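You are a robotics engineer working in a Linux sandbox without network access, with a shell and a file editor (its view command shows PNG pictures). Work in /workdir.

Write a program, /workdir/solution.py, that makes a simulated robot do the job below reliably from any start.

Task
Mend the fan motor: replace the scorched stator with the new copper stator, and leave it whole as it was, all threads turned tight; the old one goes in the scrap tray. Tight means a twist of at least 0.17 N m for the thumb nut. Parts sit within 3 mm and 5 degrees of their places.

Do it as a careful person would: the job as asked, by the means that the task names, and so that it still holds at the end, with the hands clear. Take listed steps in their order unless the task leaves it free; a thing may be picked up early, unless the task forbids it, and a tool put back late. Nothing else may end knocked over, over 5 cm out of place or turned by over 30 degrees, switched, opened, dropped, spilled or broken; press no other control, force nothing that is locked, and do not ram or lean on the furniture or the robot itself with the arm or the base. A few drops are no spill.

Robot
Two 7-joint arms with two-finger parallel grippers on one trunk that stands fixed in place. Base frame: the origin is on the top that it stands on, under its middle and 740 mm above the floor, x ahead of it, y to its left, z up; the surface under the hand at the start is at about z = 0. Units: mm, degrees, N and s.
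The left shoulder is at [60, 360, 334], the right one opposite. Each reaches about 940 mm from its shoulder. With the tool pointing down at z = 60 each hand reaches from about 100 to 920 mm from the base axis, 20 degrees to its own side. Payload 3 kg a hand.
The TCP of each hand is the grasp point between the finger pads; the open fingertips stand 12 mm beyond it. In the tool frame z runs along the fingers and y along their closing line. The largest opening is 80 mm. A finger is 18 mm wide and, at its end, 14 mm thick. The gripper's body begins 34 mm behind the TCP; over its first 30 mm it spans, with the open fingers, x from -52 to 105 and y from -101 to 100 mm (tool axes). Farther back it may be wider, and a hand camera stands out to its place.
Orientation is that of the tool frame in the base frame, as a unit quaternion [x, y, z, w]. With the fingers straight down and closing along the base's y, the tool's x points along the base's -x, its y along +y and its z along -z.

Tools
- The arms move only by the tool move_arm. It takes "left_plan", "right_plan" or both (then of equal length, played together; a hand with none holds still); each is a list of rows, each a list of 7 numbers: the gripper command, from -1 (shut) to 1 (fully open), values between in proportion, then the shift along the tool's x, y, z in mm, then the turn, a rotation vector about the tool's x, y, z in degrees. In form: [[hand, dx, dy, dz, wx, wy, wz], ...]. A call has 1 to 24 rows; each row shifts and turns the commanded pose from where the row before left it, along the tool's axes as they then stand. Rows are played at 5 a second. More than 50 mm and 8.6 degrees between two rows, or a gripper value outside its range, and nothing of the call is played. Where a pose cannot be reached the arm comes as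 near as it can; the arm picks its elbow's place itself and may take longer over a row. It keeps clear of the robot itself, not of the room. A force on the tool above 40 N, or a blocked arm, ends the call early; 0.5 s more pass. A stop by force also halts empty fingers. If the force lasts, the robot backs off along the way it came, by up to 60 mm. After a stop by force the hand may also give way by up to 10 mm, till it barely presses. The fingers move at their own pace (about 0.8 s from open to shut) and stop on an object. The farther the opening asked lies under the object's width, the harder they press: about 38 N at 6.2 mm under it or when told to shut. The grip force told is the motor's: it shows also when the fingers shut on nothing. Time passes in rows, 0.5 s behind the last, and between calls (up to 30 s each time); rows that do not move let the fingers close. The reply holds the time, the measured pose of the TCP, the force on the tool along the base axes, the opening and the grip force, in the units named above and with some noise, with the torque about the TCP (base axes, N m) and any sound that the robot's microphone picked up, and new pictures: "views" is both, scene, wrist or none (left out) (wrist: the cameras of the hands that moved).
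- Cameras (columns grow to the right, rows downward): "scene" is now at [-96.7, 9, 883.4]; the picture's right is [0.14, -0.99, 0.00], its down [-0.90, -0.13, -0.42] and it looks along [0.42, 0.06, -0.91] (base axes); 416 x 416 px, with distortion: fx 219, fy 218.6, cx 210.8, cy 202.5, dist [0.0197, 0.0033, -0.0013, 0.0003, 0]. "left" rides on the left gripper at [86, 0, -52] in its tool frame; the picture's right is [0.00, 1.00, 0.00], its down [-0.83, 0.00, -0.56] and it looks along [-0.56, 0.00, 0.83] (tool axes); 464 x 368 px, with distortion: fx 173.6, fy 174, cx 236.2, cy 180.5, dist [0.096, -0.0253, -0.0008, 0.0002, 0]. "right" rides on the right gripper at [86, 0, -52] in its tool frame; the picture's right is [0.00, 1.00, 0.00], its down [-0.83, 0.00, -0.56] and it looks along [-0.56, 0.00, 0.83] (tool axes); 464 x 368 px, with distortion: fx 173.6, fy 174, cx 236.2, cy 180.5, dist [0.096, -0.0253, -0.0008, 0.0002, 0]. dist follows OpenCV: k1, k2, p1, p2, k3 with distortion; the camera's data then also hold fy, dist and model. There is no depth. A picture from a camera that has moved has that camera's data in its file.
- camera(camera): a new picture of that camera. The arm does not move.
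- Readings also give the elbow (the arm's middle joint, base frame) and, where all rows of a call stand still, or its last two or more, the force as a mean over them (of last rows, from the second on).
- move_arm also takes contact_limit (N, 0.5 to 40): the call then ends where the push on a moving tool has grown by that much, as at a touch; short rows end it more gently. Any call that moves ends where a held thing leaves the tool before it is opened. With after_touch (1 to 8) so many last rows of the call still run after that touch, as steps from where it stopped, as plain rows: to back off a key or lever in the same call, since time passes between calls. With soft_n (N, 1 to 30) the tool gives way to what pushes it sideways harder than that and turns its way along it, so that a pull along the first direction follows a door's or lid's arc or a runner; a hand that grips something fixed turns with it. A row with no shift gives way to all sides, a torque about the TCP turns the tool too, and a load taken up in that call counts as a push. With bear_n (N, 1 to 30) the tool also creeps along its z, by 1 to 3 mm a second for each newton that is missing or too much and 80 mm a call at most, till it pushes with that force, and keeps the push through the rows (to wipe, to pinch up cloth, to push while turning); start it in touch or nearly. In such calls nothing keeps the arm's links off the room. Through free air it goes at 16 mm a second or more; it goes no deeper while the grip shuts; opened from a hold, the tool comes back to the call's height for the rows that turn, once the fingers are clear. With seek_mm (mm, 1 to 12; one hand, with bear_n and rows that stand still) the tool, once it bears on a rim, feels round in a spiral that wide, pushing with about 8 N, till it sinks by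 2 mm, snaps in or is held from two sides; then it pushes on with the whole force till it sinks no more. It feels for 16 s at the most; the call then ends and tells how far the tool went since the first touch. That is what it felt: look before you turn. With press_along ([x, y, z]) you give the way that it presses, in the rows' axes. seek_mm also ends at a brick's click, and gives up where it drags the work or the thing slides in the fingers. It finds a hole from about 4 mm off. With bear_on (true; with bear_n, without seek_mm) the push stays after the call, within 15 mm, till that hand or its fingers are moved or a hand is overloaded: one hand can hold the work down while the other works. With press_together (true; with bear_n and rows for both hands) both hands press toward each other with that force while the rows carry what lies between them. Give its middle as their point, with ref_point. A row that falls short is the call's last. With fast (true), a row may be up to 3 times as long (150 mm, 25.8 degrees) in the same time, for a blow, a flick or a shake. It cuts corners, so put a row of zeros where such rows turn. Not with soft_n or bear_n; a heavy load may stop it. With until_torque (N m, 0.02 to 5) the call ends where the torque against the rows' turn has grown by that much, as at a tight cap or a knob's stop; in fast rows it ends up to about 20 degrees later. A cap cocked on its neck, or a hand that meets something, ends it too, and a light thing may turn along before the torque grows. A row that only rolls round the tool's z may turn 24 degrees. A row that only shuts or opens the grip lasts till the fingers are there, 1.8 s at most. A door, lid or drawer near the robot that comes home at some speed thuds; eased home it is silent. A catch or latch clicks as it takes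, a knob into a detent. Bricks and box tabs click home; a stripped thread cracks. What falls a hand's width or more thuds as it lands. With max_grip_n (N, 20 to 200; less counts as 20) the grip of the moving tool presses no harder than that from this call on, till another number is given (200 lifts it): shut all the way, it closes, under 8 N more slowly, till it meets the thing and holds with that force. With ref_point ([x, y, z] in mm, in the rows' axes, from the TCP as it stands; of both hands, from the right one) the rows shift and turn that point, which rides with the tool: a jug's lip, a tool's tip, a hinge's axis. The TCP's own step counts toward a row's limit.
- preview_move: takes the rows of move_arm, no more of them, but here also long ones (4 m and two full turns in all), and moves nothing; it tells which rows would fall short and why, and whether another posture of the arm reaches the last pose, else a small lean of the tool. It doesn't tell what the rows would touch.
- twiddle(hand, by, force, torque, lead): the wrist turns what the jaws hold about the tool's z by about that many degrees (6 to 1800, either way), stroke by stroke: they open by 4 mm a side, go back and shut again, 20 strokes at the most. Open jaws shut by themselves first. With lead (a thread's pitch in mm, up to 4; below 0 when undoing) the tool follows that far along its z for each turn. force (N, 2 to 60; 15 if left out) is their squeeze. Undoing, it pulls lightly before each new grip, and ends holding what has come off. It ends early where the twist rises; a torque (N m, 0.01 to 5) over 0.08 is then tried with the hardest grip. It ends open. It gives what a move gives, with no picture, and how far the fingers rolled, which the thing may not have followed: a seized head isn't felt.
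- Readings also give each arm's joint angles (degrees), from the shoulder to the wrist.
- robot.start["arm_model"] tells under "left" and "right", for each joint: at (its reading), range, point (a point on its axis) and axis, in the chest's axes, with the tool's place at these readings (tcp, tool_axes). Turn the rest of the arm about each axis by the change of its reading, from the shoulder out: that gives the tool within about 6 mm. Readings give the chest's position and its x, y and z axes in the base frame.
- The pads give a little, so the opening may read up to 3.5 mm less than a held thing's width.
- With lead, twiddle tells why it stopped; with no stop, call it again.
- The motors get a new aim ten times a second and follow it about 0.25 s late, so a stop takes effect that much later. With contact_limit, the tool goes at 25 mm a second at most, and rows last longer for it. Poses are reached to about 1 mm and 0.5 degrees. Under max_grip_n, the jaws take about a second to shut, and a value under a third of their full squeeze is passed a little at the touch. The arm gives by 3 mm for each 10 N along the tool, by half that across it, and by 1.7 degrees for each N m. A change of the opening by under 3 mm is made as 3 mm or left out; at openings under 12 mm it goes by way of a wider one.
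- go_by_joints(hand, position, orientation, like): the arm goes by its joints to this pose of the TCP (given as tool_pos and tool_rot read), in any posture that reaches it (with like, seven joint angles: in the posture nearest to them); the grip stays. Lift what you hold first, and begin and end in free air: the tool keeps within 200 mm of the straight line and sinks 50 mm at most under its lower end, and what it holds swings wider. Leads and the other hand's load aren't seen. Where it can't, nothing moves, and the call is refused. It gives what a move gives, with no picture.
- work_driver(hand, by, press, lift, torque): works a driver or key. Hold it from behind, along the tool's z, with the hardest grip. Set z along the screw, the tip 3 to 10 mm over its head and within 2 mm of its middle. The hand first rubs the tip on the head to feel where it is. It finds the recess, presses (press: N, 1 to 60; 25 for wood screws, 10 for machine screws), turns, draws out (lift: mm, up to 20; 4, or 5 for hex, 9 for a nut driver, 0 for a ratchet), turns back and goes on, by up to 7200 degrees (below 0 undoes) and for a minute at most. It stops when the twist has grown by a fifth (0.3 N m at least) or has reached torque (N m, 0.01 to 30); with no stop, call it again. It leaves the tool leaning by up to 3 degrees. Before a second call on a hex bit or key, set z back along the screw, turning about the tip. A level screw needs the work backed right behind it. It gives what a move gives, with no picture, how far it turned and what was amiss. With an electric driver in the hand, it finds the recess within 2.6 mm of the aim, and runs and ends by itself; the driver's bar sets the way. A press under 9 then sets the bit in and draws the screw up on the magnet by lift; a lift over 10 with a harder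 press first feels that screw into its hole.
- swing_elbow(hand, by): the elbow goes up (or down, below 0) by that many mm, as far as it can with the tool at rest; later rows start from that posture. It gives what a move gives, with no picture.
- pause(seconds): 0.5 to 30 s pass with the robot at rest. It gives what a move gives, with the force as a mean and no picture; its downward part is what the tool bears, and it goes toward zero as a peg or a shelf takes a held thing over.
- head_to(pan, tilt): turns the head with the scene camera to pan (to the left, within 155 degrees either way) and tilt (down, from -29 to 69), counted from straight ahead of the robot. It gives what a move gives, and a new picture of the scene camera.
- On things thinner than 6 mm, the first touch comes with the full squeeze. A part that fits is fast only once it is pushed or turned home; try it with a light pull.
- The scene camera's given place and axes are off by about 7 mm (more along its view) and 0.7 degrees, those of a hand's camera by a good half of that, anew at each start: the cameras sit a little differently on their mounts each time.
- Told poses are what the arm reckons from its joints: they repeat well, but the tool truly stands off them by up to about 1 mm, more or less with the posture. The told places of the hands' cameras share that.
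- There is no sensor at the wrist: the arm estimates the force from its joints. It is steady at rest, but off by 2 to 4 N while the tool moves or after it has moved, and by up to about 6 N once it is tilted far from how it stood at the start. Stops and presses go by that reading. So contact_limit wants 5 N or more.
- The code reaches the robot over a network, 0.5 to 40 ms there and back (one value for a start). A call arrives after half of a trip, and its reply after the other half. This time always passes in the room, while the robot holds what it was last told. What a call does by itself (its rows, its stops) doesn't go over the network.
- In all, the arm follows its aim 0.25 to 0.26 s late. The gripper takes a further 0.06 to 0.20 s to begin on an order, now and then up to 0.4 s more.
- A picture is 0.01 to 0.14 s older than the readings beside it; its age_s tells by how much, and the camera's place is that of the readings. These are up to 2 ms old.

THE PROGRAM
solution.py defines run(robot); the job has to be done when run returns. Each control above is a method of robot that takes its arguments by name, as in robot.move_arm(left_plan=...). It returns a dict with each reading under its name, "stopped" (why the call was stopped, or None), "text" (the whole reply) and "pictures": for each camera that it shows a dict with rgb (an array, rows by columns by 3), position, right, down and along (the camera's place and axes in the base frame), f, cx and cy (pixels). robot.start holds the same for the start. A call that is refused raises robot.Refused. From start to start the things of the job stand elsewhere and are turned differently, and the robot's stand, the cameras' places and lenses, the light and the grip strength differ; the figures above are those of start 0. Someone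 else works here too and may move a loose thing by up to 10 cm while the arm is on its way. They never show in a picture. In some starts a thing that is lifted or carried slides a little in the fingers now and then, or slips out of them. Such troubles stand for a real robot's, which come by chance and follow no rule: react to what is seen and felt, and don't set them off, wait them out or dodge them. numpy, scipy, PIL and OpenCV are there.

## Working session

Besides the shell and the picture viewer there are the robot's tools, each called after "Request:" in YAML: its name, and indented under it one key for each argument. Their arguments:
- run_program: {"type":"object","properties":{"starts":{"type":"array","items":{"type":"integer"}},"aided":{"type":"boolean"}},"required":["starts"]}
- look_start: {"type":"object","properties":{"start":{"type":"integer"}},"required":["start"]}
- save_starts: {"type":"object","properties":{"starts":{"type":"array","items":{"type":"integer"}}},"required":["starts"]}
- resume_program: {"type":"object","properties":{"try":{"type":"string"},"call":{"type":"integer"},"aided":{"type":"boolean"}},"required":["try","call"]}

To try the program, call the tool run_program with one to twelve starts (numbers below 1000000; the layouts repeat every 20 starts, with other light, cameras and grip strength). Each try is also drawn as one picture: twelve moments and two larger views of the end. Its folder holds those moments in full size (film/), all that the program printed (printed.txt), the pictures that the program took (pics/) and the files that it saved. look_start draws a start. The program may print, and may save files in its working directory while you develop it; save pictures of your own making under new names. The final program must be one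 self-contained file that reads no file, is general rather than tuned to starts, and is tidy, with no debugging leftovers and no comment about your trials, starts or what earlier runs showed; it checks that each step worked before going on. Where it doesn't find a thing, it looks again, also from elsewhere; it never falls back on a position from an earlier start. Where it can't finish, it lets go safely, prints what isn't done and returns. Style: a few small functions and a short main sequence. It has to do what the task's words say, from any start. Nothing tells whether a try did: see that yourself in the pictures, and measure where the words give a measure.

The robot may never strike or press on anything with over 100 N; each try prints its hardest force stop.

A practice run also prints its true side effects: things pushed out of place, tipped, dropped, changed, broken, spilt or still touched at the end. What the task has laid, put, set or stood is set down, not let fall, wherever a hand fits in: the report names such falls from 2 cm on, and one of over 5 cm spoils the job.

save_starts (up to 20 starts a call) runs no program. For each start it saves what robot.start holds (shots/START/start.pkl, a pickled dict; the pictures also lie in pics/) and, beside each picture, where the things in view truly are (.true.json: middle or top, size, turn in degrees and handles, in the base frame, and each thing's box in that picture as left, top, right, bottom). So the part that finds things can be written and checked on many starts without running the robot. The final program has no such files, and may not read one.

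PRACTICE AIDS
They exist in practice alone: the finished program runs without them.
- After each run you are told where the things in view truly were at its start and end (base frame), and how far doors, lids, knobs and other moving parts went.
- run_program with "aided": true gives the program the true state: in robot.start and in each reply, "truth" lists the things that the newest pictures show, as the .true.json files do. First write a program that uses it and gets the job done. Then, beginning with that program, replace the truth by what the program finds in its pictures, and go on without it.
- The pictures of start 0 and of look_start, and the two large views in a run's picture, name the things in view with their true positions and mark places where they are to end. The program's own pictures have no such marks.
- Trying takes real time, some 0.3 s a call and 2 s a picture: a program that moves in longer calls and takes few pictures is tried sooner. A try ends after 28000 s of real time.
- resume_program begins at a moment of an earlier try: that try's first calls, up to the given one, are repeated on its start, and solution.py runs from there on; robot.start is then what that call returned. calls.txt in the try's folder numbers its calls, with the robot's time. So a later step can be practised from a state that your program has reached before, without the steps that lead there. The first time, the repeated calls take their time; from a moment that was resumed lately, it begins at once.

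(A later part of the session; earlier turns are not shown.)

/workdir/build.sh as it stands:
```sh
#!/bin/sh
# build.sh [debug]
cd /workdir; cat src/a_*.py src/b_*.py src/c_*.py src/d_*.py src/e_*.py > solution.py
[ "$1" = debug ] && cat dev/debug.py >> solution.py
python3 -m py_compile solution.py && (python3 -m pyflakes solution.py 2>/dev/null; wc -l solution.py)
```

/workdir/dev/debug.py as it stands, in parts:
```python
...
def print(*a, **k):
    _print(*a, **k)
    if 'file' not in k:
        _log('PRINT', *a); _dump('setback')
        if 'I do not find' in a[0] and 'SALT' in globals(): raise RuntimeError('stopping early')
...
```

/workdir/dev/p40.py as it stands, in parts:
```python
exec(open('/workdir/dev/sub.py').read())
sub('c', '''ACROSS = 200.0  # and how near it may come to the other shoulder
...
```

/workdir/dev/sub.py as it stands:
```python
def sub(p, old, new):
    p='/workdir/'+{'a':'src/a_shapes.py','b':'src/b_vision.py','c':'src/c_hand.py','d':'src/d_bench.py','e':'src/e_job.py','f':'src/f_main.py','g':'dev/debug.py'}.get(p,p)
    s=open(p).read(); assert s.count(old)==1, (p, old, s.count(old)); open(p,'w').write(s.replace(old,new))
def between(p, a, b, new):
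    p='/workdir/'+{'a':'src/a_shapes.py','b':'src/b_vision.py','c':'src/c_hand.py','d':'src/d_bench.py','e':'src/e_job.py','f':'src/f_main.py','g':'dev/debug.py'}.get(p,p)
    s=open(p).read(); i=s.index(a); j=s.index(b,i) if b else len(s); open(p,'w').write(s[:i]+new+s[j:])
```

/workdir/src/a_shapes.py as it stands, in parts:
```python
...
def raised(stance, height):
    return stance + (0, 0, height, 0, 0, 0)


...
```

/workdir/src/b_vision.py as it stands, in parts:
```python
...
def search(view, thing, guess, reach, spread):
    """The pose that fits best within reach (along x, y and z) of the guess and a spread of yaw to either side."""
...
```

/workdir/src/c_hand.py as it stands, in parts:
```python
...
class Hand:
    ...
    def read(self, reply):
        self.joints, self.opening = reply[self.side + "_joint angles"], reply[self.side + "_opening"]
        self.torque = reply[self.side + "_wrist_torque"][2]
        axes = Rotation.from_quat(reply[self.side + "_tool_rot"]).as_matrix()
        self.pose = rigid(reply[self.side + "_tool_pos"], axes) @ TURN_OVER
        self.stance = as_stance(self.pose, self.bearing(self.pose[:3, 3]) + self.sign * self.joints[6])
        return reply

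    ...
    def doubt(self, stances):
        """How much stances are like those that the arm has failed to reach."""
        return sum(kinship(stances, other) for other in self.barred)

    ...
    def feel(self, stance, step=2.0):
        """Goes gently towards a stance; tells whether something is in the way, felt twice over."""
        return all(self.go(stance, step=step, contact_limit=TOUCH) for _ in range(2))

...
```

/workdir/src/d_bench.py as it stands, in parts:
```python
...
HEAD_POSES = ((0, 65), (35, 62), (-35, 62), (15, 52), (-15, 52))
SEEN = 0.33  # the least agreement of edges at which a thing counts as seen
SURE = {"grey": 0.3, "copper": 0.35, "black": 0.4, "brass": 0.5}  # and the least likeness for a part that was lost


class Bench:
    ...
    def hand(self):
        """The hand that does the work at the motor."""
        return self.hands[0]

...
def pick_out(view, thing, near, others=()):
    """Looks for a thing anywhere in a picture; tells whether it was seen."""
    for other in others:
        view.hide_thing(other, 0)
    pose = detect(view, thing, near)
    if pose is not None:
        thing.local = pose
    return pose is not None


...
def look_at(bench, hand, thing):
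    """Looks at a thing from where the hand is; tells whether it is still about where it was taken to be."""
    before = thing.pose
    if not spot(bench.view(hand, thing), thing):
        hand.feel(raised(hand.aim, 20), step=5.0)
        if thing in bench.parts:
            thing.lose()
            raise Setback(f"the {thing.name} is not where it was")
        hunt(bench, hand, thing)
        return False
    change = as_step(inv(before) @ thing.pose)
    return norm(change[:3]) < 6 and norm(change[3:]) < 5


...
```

View /workdir/dev/o.png

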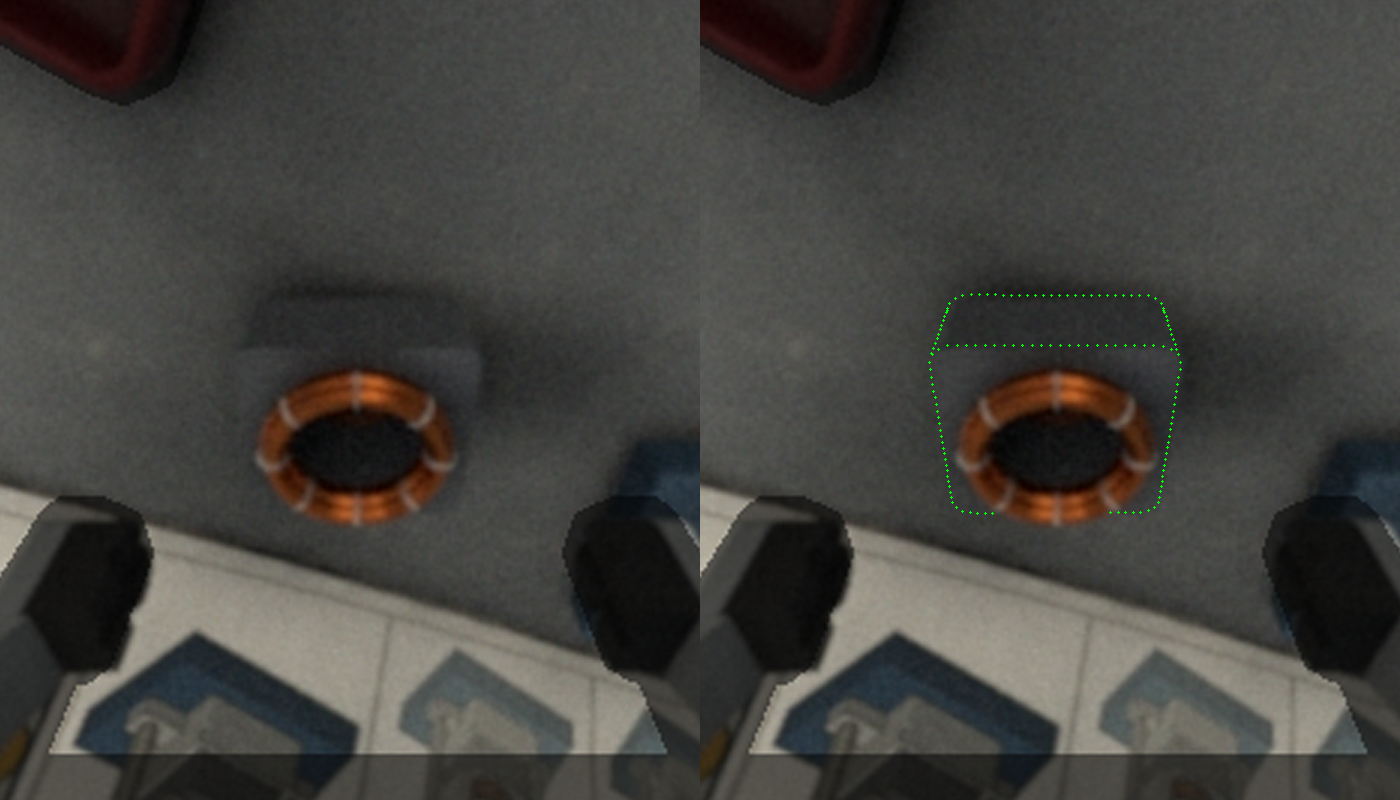

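```bash
cd /workdir; cat > dev/t69.py <<'E'
import re,glob,numpy as np,collections
lo=collections.defaultdict(list)
for f in sorted(glob.glob('/workdir/runs/02[89]_start*/log.txt')+glob.glob('/workdir/runs/0[3-9][0-9]_start*/log.txt')):
    for l in open(f):
        m=re.search(r' spot (.*?) (True|False) \[(.*?)\] \[(.*?)\] (.*)',l)
        if not m: continue
        fits=[float(x) for x in m.group(3).split()]; e=re.search(r'err \[(.*?)\]',m.group(5))
        e=np.hypot(*[float(x) for x in e.group(1).split()][:2]) if e else -1
        if m.group(2)=='False' or e>4: print(f.split('/')[3],m.group(1),m.group(2),fits,'err %.0f'%e, m.group(5).split('tilt')[-1])
        else: lo[m.group(1)].append(max(fits))
for k,v in lo.items(): print(k,len(v),np.percentile(v,[0,0.5,2,10,50]).round(2))
E
python3 dev/t69.py | grep -v 'motor True\|block True\|tray True' | cut -c1-100
```

```text
030_start0 new stator False [0.16, 0.25] err 25  0
030_start11 new stator True [0.28, 0.38] err 9  0
030_start11 scrap tray False [0.08, 0.16] err 79  0
032_start0 motor False [0.25, 0.25] err 1  0
032_start11 new stator False [0.09, 0.31] err 52  0
032_start11 motor False [0.0, 0.06] err 0  0
032_start11 motor False [0.0, 0.04] err 2  0
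032_start11 motor False [0.0, 0.07] err 2  0
032_start11 motor False [0.0, 0.06] err 2  0
032_start16 rotor False [0.26, 0.26] err 2  0
032_start2 thumb nut True [0.5, 0.58] err 7  90
032_start2 thumb nut True [0.62] err 6  90
032_start6 new stator False [0.06, 0.23] err 63  0
034_start13 thumb nut False [0.04, 0.05] err 92  0
034_start14 scorched stator False [-0.03, 0.28] err 73  0
034_start2 collar False [0.01, 0.05] err 92  0
035_start36 thumb nut False [0.11, 0.07] err 65  0
036_start20 scorched stator True [0.02, 0.41] err 26  0
036_start23 new stator False [0.03, 0.14] err 64  0
036_start45 motor False [0.3, 0.3] err 1  0
036_start79 thumb nut False [0.03, 0.05] err 81  0
037_start39 rotor block False [0.0, 0.0] err 1  0
037_start40 bracket False [-0.01, 0.3] err 68  0
037_start50 rotor block False [0.21, 0.21] err 1  0
037_start50 rotor block False [0.22, 0.22] err 1  0
037_start50 rotor block False [0.24, 0.24] err 0  0
037_start50 rotor block False [0.22, 0.22] err 0  0
037_start50 rotor block False [0.22, 0.22] err 0  0
037_start50 rotor block False [0.21, 0.21] err 0  0
037_start50 rotor block False [0.24, 0.24] err 0  0
037_start50 rotor block False [0.25, 0.25] err 0  0
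037_start79 rotor block False [0.0, 0.0] err 1  0
037_start99 rotor block False [0.0, 0.0] err 0  0
039_start39 new stator False [0.06, 0.23] err 92  0
039_start57 bracket False [0.09, 0.24] err 72  0
039_start99 motor False [0.29, 0.29] err 0  0
039_start99 bracket False [0.1, 0.29] err 66  0
040_start42 new stator False [0.31, 0.27] err 1  0
040_start42 new stator False [0.32, 0.32] err 2  0
040_start42 new stator False [0.32, 0.32] err 1  0
040_start42 new stator False [0.3, 0.28] err 1  0
rotor block 503 [0.52 0.54 0.57 0.62 0.92]
motor 2155 [0.43 0.49 0.53 0.59 0.67]
thumb nut 454 [0.45 0.51 0.83 0.86 0.9 ]
bracket 223 [0.37 0.41 0.62 0.71 0.8 ]
scrap tray 274 [0.7  0.7  0.72 0.76 0.84]
new stator 255 [0.34 0.36 0.42 0.53 0.71]
scorched stator 34 [0.69 0.69 0.69 0.75 0.82]
rotor 8 [0.35 0.35 0.35 0.36 0.46]
collar 12 [0.8  0.8  0.8  0.8  0.89]
```

```bash
cd /workdir; cat > dev/p41.py <<'E'
exec(open('/workdir/dev/sub.py').read())
sub('d', '''SEEN = 0.33  # the least agreement of edges at which a thing counts as seen
SURE = {"grey": 0.3, "copper": 0.35, "black": 0.4, "brass": 0.5}  # and the least likeness for a part that was lost
''', '''SEEN = 0.33  # the least agreement of edges at which a thing counts as seen
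FAINT = 0.2  # the same, right where it was expected
SURE = {"grey": 0.3, "copper": 0.35, "black": 0.4, "brass": 0.5}  # the least likeness for a part that was lost
''')
sub('d', '''        thing.local = pose
    return fit > SEEN
''', '''        thing.local = pose
    return fit > SEEN or (found[0][1] > FAINT and norm((found[0][0] - thing.pose)[:2, 3]) < 3)
''')
sub('d', '''thing), thing):
        hand.feel(raised(hand.aim, 20), step=5.0)
''', '''thing), thing):
        hand.barred.append(hand.aim)
        hand.feel(raised(hand.aim, 20), step=5.0)
''')
sub('c', "those that the arm has failed to reach.", "those that have not worked.")
E
python3 dev/p41.py; ./build.sh debug
```

```text
1793 solution.py
```

Request:
run_program:
  starts: [42,60,61,62,63,64,66,68,69,70,71,72]
  aided: true

```text
start 42: the program ran to its end; ended at 1193 s after 647 calls; force stops 0; side effects: none; picture: runs/041_start42/film.png
truly, at the start (base frame, mm): motor base middle [329.0, 26.0, 52.0], turned -60.0 degrees; copper stator middle [203.0, -127.0, 20.0], turned 124.0 degrees; bearing bracket middle [329.0, 26.0, 82.0], turned -60.0 degrees; thumb nut middle [305.0, 67.0, 101.0], turned -60.0 degrees; thumb nut middle [353.0, -16.0, 101.0], turned -60.0 degrees; scorched stator middle [329.0, 26.0, 47.0], turned -60.0 degrees; scrap top [240.0, -270.0, 4.0], turned -90.0 degrees; fan motor leaflet middle [526.0, -65.0, 133.0], turned -87.0 degrees; rotor block middle [310.0, 170.0, 10.0], turned -90.0 degrees; scrap tray middle [240.0, -270.0, 11.0], turned -90.0 degrees
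truly, at the end (base frame, mm): motor base middle [329.0, 24.0, 52.0], turned -59.0 degrees; copper stator middle [330.0, 24.0, 47.0], turned -149.0 degrees; rotor middle [329.0, 24.0, 71.0], turned -104.0 degrees; bearing bracket middle [330.0, 24.0, 82.0], turned -60.0 degrees; thumb nut middle [304.0, 66.0, 101.0], turned -60.0 degrees; thumb nut middle [353.0, -17.0, 101.0], turned 157.0 degrees; scorched stator middle [240.0, -270.0, 24.0], turned -120.0 degrees; scrap top [240.0, -270.0, 4.0], turned -90.0 degrees
Trying again: the rotor slipped out of the fingers.
Trying again: the right hand has no room at [379. -92.].
Trying again: the fingers did not close on the new stator.

start 60: the program ran to its end; ended at 907 s after 561 calls; force stops 0; side effects: none; picture: runs/041_start60/film.png
truly, at the start (base frame, mm): motor base middle [255.0, 141.0, 52.0], turned -132.0 degrees; copper stator middle [314.0, -30.0, 20.0], turned 19.0 degrees; bearing bracket middle [255.0, 141.0, 82.0], turned -132.0 degrees; thumb nut middle [287.0, 176.0, 101.0], turned -132.0 degrees; thumb nut middle [223.0, 105.0, 101.0], turned -132.0 degrees; scorched stator middle [255.0, 141.0, 47.0], turned -132.0 degrees; scrap top [290.0, -170.0, 4.0], turned -90.0 degrees; fan motor leaflet middle [558.0, 180.0, 133.0], turned -100.0 degrees; rotor block middle [360.0, 270.0, 10.0], turned -90.0 degrees
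truly, at the end (base frame, mm): motor base middle [253.0, 142.0, 52.0], turned -131.0 degrees; copper stator middle [253.0, 142.0, 47.0], turned -41.0 degrees; rotor middle [253.0, 142.0, 71.0], turned -87.0 degrees; bearing bracket middle [252.0, 142.0, 82.0], turned -131.0 degrees; thumb nut middle [285.0, 178.0, 101.0], turned -110.0 degrees; thumb nut middle [222.0, 106.0, 101.0], turned -108.0 degrees; scorched stator middle [290.0, -170.0, 24.0], turned -105.0 degrees; scrap top [290.0, -170.0, 4.0], turned -90.0 degrees

start 61: the program ran to its end; ended at 968 s after 574 calls; force stops 0; side effects: none; picture: runs/041_start61/film.png
truly, at the start (base frame, mm): motor base middle [325.0, -93.0, 52.0], turned -94.0 degrees; copper stator middle [164.0, -1.0, 20.0], turned 153.0 degrees; rotor middle [325.0, -93.0, 71.0], turned -94.0 degrees; bearing bracket middle [325.0, -93.0, 82.0], turned -94.0 degrees; thumb nut middle [329.0, -45.0, 101.0], turned -94.0 degrees; thumb nut middle [322.0, -141.0, 101.0], turned -94.0 degrees; scorched stator middle [325.0, -93.0, 47.0], turned -94.0 degrees; scrap top [170.0, -135.0, 4.0], turned -50.0 degrees; fan motor leaflet middle [562.0, 2.0, 133.0], turned -88.0 degrees; primary coil middle [290.0, -405.0, 14.0], turned -90.0 degrees; fibre spacer middle [292.0, -498.0, 20.0], turned -90.0 degrees; iron yoke middle [380.0, -540.0, 12.0], turned -90.0 degrees; primary coil middle [200.0, -405.0, 14.0], turned -90.0 degrees; fibre spacer middle [208.0, -498.0, 20.0], turned -90.0 degrees; fibre spacer middle [292.0, -582.0, 20.0], turned -90.0 degrees; spacer board middle [250.0, -540.0, 9.0], turned -90.0 degrees
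truly, at the end (base frame, mm): motor base middle [325.0, -92.0, 52.0], turned -94.0 degrees; copper stator middle [325.0, -92.0, 47.0], turned 87.0 degrees; bearing bracket middle [325.0, -93.0, 82.0], turned -94.0 degrees; thumb nut middle [328.0, -44.0, 101.0], turned -135.0 degrees; thumb nut middle [322.0, -140.0, 101.0], turned 163.0 degrees; scorched stator middle [171.0, -134.0, 24.0], turned -95.0 degrees; scrap top [170.0, -135.0, 4.0], turned -50.0 degrees

start 62: the program ran to its end; ended at 895 s after 558 calls; force stops 0; side effects: none; picture: runs/041_start62/film.png
truly, at the start (base frame, mm): motor base middle [329.0, 26.0, 52.0], turned -60.0 degrees; copper stator middle [203.0, -127.0, 20.0], turned 124.0 degrees; rotor middle [329.0, 26.0, 71.0], turned -60.0 degrees; bearing bracket middle [329.0, 26.0, 82.0], turned -60.0 degrees; thumb nut middle [305.0, 67.0, 101.0], turned -60.0 degrees; thumb nut middle [353.0, -16.0, 101.0], turned -60.0 degrees; scorched stator middle [329.0, 26.0, 47.0], turned -60.0 degrees; scrap top [240.0, -270.0, 4.0], turned -90.0 degrees; fan motor leaflet middle [526.0, -65.0, 133.0], turned -87.0 degrees; scrap tray middle [240.0, -270.0, 11.0], turned -90.0 degrees; primary coil middle [290.0, -505.0, 14.0], turned -90.0 degrees
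truly, at the end (base frame, mm): motor base middle [329.0, 25.0, 52.0], turned -60.0 degrees; copper stator middle [329.0, 25.0, 47.0], turned -150.0 degrees; rotor middle [329.0, 25.0, 71.0], turned -59.0 degrees; bearing bracket middle [329.0, 25.0, 82.0], turned -60.0 degrees; thumb nut middle [305.0, 67.0, 101.0], turned 80.0 degrees; thumb nut middle [353.0, -16.0, 101.0], turned -130.0 degrees; scorched stator middle [241.0, -270.0, 24.0], turned -119.0 degrees; scrap top [240.0, -270.0, 4.0], turned -90.0 degrees

start 63: the program ran to its end; ended at 961 s after 554 calls; force stops 0; side effects: none; picture: runs/041_start63/film.png
truly, at the start (base frame, mm): motor base middle [328.0, 31.0, 52.0], turned -117.0 degrees; copper stator middle [190.0, 109.0, 20.0], turned -106.0 degrees; bearing bracket middle [328.0, 31.0, 82.0], turned -117.0 degrees; thumb nut middle [350.0, 74.0, 101.0], turned -117.0 degrees; thumb nut middle [306.0, -11.0, 101.0], turned -117.0 degrees; scorched stator middle [328.0, 31.0, 47.0], turned -117.0 degrees; scrap top [112.0, -154.0, 4.0], turned -42.0 degrees; fan motor leaflet middle [534.0, 99.0, 133.0], turned -91.0 degrees; rotor block middle [310.0, 220.0, 10.0], turned -90.0 degrees
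truly, at the end (base frame, mm): motor base middle [327.0, 32.0, 52.0], turned -115.0 degrees; copper stator middle [326.0, 32.0, 47.0], turned 155.0 degrees; rotor middle [326.0, 32.0, 71.0], turned -116.0 degrees; bearing bracket middle [326.0, 32.0, 82.0], turned -115.0 degrees; thumb nut middle [347.0, 75.0, 101.0], turned -33.0 degrees; thumb nut middle [306.0, -12.0, 101.0], turned 25.0 degrees; scorched stator middle [112.0, -153.0, 24.0], turned -131.0 degrees; scrap top [112.0, -154.0, 4.0], turned -42.0 degrees
Trying again: the new stator is not where it was.

start 64: the program ran to its end; ended at 860 s after 541 calls; force stops 0; side effects: none; picture: runs/041_start64/film.png
truly, at the start (base frame, mm): motor base middle [350.0, 82.0, 52.0], turned -113.0 degrees; copper stator middle [195.0, 81.0, 20.0], turned -16.0 degrees; bearing bracket middle [350.0, 82.0, 82.0], turned -113.0 degrees; thumb nut middle [331.0, 38.0, 101.0], turned -113.0 degrees; scorched stator middle [350.0, 82.0, 47.0], turned -113.0 degrees; scrap top [187.0, -114.0, 4.0], turned 146.0 degrees; fan motor leaflet middle [556.0, 171.0, 133.0], turned -87.0 degrees; primary coil middle [340.0, -405.0, 14.0], turned -90.0 degrees; rotor block middle [360.0, 270.0, 10.0], turned -90.0 degrees; primary coil middle [250.0, -405.0, 14.0], turned -90.0 degrees; fibre spacer middle [342.0, -498.0, 20.0], turned -90.0 degrees; scrap tray middle [187.0, -114.0, 11.0], turned 146.0 degrees; iron yoke middle [430.0, -540.0, 12.0], turned -90.0 degrees
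truly, at the end (base frame, mm): motor base middle [350.0, 84.0, 52.0], turned -112.0 degrees; copper stator middle [350.0, 84.0, 47.0], turned -22.0 degrees; rotor middle [350.0, 84.0, 71.0], turned -112.0 degrees; bearing bracket middle [350.0, 84.0, 82.0], turned -112.0 degrees; thumb nut middle [368.0, 128.0, 101.0], turned 58.0 degrees; thumb nut middle [332.0, 39.0, 101.0], turned -80.0 degrees; scorched stator middle [186.0, -113.0, 24.0], turned -109.0 degrees; scrap top [187.0, -115.0, 4.0], turned 146.0 degrees

start 66: the program ran to its end; ended at 627 s after 413 calls; force stops 11, the hardest at 66 N; side effects: none; picture: runs/041_start66/film.png
truly, at the start (base frame, mm): motor base middle [321.0, 120.0, 52.0], turned -59.0 degrees; copper stator middle [328.0, -43.0, 20.0], turned 142.0 degrees; rotor middle [321.0, 120.0, 71.0], turned -59.0 degrees; bearing bracket middle [321.0, 120.0, 82.0], turned -59.0 degrees; scorched stator middle [321.0, 120.0, 47.0], turned -59.0 degrees; scrap top [290.0, -170.0, 4.0], turned -90.0 degrees; rotor block middle [360.0, 270.0, 10.0], turned -90.0 degrees; fan motor leaflet middle [579.0, 121.0, 133.0], turned -90.0 degrees; scrap tray middle [290.0, -170.0, 11.0], turned -90.0 degrees
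truly, at the end (base frame, mm): motor base middle [229.0, 148.0, 52.0], turned 52.0 degrees; copper stator middle [229.0, 149.0, 47.0], turned -38.0 degrees; rotor middle [229.0, 148.0, 71.0], turned 52.0 degrees; bearing bracket middle [228.0, 148.0, 83.0], turned 53.0 degrees; thumb nut middle [200.0, 110.0, 107.0], turned -71.0 degrees; thumb nut middle [181.0, 64.0, 7.0], turned 83.0 degrees; scorched stator middle [291.0, -170.0, 24.0], turned -15.0 degrees; scrap top [290.0, -170.0, 4.0], turned -90.0 degrees
Trying again: the right hand was stopped: stopped in row 7 (right hand): the force on the tool passed its limit at 40 N (the readings are from after the stop); the commanded pose is now the measured one.
Trying again: the right hand was stopped: stopped in row 9 (right hand): the force on the tool passed its limit at 64 N (the readings are from after the stop); the commanded pose is now the measured one.
Trying again: the right hand was stopped: stopped in row 2 (right hand): the force on the tool passed its limit at 40 N (the readings are from after the stop); the commanded pose is now the measured one.
Trying again: the right hand was stopped: stopped in row 7 (right hand): the force on the tool passed its limit at 44 N (the readings are from after the stop); the commanded pose is now the measured one.
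Trying again: the right hand was stopped: stopped in row 3 (right hand): the force on the tool passed its limit at 44 N (the readings are from after the stop); the commanded pose is now the measured one.
Trying again: the right hand was stopped: stopped in row 3 (right hand): the force on the tool passed its limit at 44 N (the readings are from after the stop); the commanded pose is now the measured one.
Trying again: the right hand was stopped: stopped in row 2 (right hand): the force on the tool passed its limit at 40 N (the readings are from after the stop); the commanded pose is now the measured one.
Trying again: the right hand was stopped: stopped in row 2 (right hand): the force on the tool passed its limit at 40 N (the readings are from after the stop); the commanded pose is now the measured one.
Trying again: the right hand was stopped: stopped in row 3 (right hand): the force on the tool passed its limit at 49 N (the readings are from after the stop); the commanded pose is now the measured one.
Giving up: the right hand was stopped: stopped in row 2 (right hand): the force on the tool passed its limit at 40 N (the readings are from after the stop); the commanded pose is now the measured one. Not done: screw a thumb nut on tight; screw a thumb nut on tight; put the motor back in its place.

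start 68: the program ran to its end; ended at 831 s after 511 calls; force stops 0; side effects: none; picture: runs/041_start68/film.png
truly, at the start (base frame, mm): motor base middle [180.0, 77.0, 52.0], turned -97.0 degrees; copper stator middle [393.0, -25.0, 20.0], turned 146.0 degrees; bearing bracket middle [180.0, 77.0, 82.0], turned -97.0 degrees; thumb nut middle [186.0, 125.0, 101.0], turned -97.0 degrees; thumb nut middle [174.0, 30.0, 101.0], turned -97.0 degrees; scorched stator middle [180.0, 77.0, 47.0], turned -97.0 degrees; scrap top [261.0, -87.0, 4.0], turned -23.0 degrees; fan motor leaflet middle [623.0, -6.0, 133.0], turned -93.0 degrees; rotor block middle [360.0, 270.0, 10.0], turned -90.0 degrees
truly, at the end (base frame, mm): motor base middle [181.0, 75.0, 52.0], turned -97.0 degrees; copper stator middle [181.0, 75.0, 47.0], turned 173.0 degrees; rotor middle [181.0, 75.0, 71.0], turned -97.0 degrees; bearing bracket middle [181.0, 75.0, 82.0], turned -97.0 degrees; thumb nut middle [187.0, 123.0, 101.0], turned -17.0 degrees; thumb nut middle [175.0, 27.0, 101.0], turned 162.0 degrees; scorched stator middle [261.0, -88.0, 24.0], turned -98.0 degrees; scrap top [261.0, -87.0, 4.0], turned -23.0 degrees

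start 69: the program ran to its end; ended at 1817 s after 868 calls; force stops 0; side effects: none; picture: runs/041_start69/film.png
truly, at the start (base frame, mm): motor base middle [326.0, -10.0, 52.0], turned -86.0 degrees; copper stator middle [160.0, -42.0, 20.0], turned -56.0 degrees; bearing bracket middle [326.0, -10.0, 82.0], turned -86.0 degrees; scorched stator middle [326.0, -10.0, 47.0], turned -86.0 degrees; scrap top [240.0, -220.0, 4.0], turned -90.0 degrees; fan motor leaflet middle [558.0, 38.0, 133.0], turned -93.0 degrees; primary coil middle [290.0, -455.0, 14.0], turned -90.0 degrees; iron yoke middle [380.0, -590.0, 12.0], turned -90.0 degrees; fibre spacer middle [292.0, -548.0, 20.0], turned -90.0 degrees; scrap tray middle [240.0, -220.0, 11.0], turned -90.0 degrees; rotor block middle [310.0, 220.0, 10.0], turned -90.0 degrees; fibre spacer middle [292.0, -632.0, 20.0], turned -90.0 degrees; spacer board middle [250.0, -590.0, 9.0], turned -90.0 degrees
truly, at the end (base frame, mm): motor base middle [324.0, -10.0, 52.0], turned -84.0 degrees; copper stator middle [323.0, -10.0, 47.0], turned -85.0 degrees; rotor middle [323.0, -10.0, 71.0], turned -84.0 degrees; thrust collar middle [324.0, -11.0, 82.0], turned -84.0 degrees; bearing bracket middle [324.0, -10.0, 82.0], turned -84.0 degrees; thumb nut middle [319.0, 38.0, 101.0], turned 94.0 degrees; thumb nut middle [328.0, -58.0, 101.0], turned -140.0 degrees; scorched stator middle [240.0, -220.0, 24.0], turned -30.0 degrees; scrap top [240.0, -220.0, 4.0], turned -90.0 degrees
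Trying again: the thumb nut slipped out of the fingers.
Trying again: the thumb nut slipped out of the fingers.
Trying again: the fingers did not close on the thumb nut.
Trying again: the scorched stator slipped out of the fingers.
Trying again: the new stator slipped out of the fingers.

start 70: the program ran to its end; ended at 825 s after 517 calls; force stops 0; side effects: none; picture: runs/041_start70/film.png
truly, at the start (base frame, mm): motor base middle [166.0, 67.0, 52.0], turned -113.0 degrees; copper stator middle [324.0, 26.0, 20.0], turned -29.0 degrees; bearing bracket middle [166.0, 67.0, 82.0], turned -113.0 degrees; thumb nut middle [185.0, 111.0, 101.0], turned -113.0 degrees; thumb nut middle [147.0, 22.0, 101.0], turned -113.0 degrees; scorched stator middle [166.0, 67.0, 47.0], turned -113.0 degrees; scrap top [290.0, -170.0, 4.0], turned -90.0 degrees; fan motor leaflet middle [542.0, 160.0, 133.0], turned -100.0 degrees; rotor block middle [360.0, 270.0, 10.0], turned -90.0 degrees; scrap tray middle [290.0, -170.0, 11.0], turned -90.0 degrees
truly, at the end (base frame, mm): motor base middle [166.0, 66.0, 52.0], turned -113.0 degrees; copper stator middle [166.0, 66.0, 47.0], turned -24.0 degrees; rotor middle [166.0, 66.0, 71.0], turned -113.0 degrees; bearing bracket middle [166.0, 66.0, 82.0], turned -114.0 degrees; thumb nut middle [185.0, 110.0, 101.0], turned 119.0 degrees; thumb nut middle [147.0, 22.0, 101.0], turned -124.0 degrees; scorched stator middle [291.0, -171.0, 24.0], turned -15.0 degrees; scrap top [290.0, -170.0, 4.0], turned -90.0 degrees

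start 71: the program ran to its end; ended at 1152 s after 655 calls; force stops 0; side effects: none; picture: runs/041_start71/film.png
truly, at the start (base frame, mm): motor base middle [310.0, 105.0, 52.0], turned -103.0 degrees; copper stator middle [184.0, -38.0, 20.0], turned 23.0 degrees; rotor middle [310.0, 105.0, 71.0], turned -103.0 degrees; bearing bracket middle [310.0, 105.0, 82.0], turned -103.0 degrees; thumb nut middle [321.0, 152.0, 101.0], turned -103.0 degrees; thumb nut middle [300.0, 58.0, 101.0], turned -103.0 degrees; scorched stator middle [310.0, 105.0, 47.0], turned -103.0 degrees; scrap top [153.0, 123.0, 4.0], turned 8.0 degrees; fan motor leaflet middle [529.0, 166.0, 133.0], turned -93.0 degrees; rotor block middle [310.0, 320.0, 10.0], turned -90.0 degrees
truly, at the end (base frame, mm): motor base middle [311.0, 105.0, 52.0], turned -101.0 degrees; copper stator middle [311.0, 105.0, 47.0], turned -11.0 degrees; rotor middle [311.0, 105.0, 71.0], turned -101.0 degrees; bearing bracket middle [310.0, 105.0, 82.0], turned -101.0 degrees; thumb nut middle [321.0, 152.0, 101.0], turned -47.0 degrees; thumb nut middle [302.0, 58.0, 101.0], turned -143.0 degrees; scorched stator middle [152.0, 123.0, 24.0], turned -112.0 degrees; scrap top [153.0, 123.0, 4.0], turned 8.0 degrees
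Trying again: the new stator is not where it was.
Trying again: the new stator slipped out of the fingers.

start 72: the program ran to its end; ended at 1007 s after 615 calls; force stops 5, the hardest at 40 N; side effects: none; picture: runs/041_start72/film.png
truly, at the start (base frame, mm): motor base middle [357.0, 27.0, 52.0], turned -81.0 degrees; copper stator middle [137.0, 230.0, 20.0], turned -144.0 degrees; rotor middle [357.0, 27.0, 71.0], turned -81.0 degrees; bearing bracket middle [357.0, 27.0, 82.0], turned -81.0 degrees; thumb nut middle [350.0, 75.0, 101.0], turned -81.0 degrees; thumb nut middle [364.0, -20.0, 101.0], turned -81.0 degrees; scorched stator middle [357.0, 27.0, 47.0], turned -81.0 degrees; scrap top [290.0, -170.0, 4.0], turned -90.0 degrees; fan motor leaflet middle [614.0, 146.0, 133.0], turned -92.0 degrees; primary coil middle [340.0, -405.0, 14.0], turned -90.0 degrees; iron yoke middle [430.0, -540.0, 12.0], turned -90.0 degrees; fibre spacer middle [342.0, -498.0, 20.0], turned -90.0 degrees; rotor block middle [360.0, 270.0, 10.0], turned -90.0 degrees; scrap tray middle [290.0, -170.0, 11.0], turned -90.0 degrees
truly, at the end (base frame, mm): motor base middle [339.0, -35.0, 52.0], turned -113.0 degrees; copper stator middle [338.0, -35.0, 47.0], turned 157.0 degrees; rotor middle [338.0, -35.0, 71.0], turned -114.0 degrees; bearing bracket middle [338.0, -35.0, 82.0], turned -113.0 degrees; thumb nut middle [357.0, 10.0, 101.0], turned -64.0 degrees; thumb nut middle [320.0, -79.0, 101.0], turned -95.0 degrees; scorched stator middle [290.0, -171.0, 24.0], turned -15.0 degrees; scrap top [290.0, -170.0, 4.0], turned -90.0 degrees
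Trying again: the right hand was stopped: stopped in row 8 (right hand): the force on the tool passed its limit at 40 N (the readings are from after the stop); the commanded pose is now the measured one.
Trying again: the right hand was stopped: stopped in row 3 (right hand): the force on the tool passed its limit at 40 N (the readings are from after the stop); the commanded pose is now the measured one.
Trying again: the right hand was stopped: stopped in row 5 (right hand): the force on the tool passed its limit at 40 N (the readings are from after the stop); the commanded pose is now the measured one.
Trying again: the right hand was stopped: stopped in row 7 (right hand): the force on the tool passed its limit at 40 N (the readings are from after the stop); the commanded pose is now the measured one.
Trying again: the thumb nut slipped out of the fingers.
```

```bash
cd /workdir && ls runs | tail -15 && wc -l src/*.py && cat dev/lg.sh dev/sum.sh
```

```text
040_start57
040_start59
040_start99
041_start42
041_start60
041_start61
041_start62
041_start63
041_start64
041_start66
041_start68
041_start69
041_start70
041_start71
041_start72
  246 src/a_shapes.py
  331 src/b_vision.py
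  192 src/c_hand.py
  381 src/d_bench.py
  550 src/e_job.py
 1700 total
#!/bin/sh
# lg.sh run_start from to [all]
awk -v a=$2 -v b=$3 '{n=$0; sub(/^ *[0-9.]+ #/,"",n); n=n+0; if (n>=a && n<=b) print}' /workdir/runs/$1/log.txt | { [ -n "$4" ] && cat || grep -v '   \. '; } | sed -e "s/the force on the tool changed by as much as was asked; the commanded.*/TOUCH/" -e "s/; the commanded pose.*//" -e "s/{'contact_limit': 7.0}/cl/" -e "s/{'views': 'wrist'}/pic/" -e "s/{'max_grip_n': 200}/grip/" -e 's/   \. / /' -e 's/  */ /g' -e 's/, / /g' -e 's/ (right hand)//' -e 's/ (left hand)//'| cut -c1-${W:-190}
#!/bin/sh
# sum.sh RUN : the setbacks of each start
for d in /workdir/runs/$1_start*; do echo "== $(basename $d): $(grep -c ' STEP ' $d/log.txt) steps; $(tail -1 $d/log.txt | cut -c1-60)"; grep -v '   \. ' $d/log.txt | grep 'PRINT\|NOGRIP\|ODD\|INJECT\|FOUND\|Error\|lower False' | sed -e 's/  */ /g' -e 's/, / /g' -e 's/PRINT Trying again: /! /' -e 's/\.0\b//g' -e 's/Not done.*//' | cut -c1-${W:-150} | head -${N:-14}; done
```

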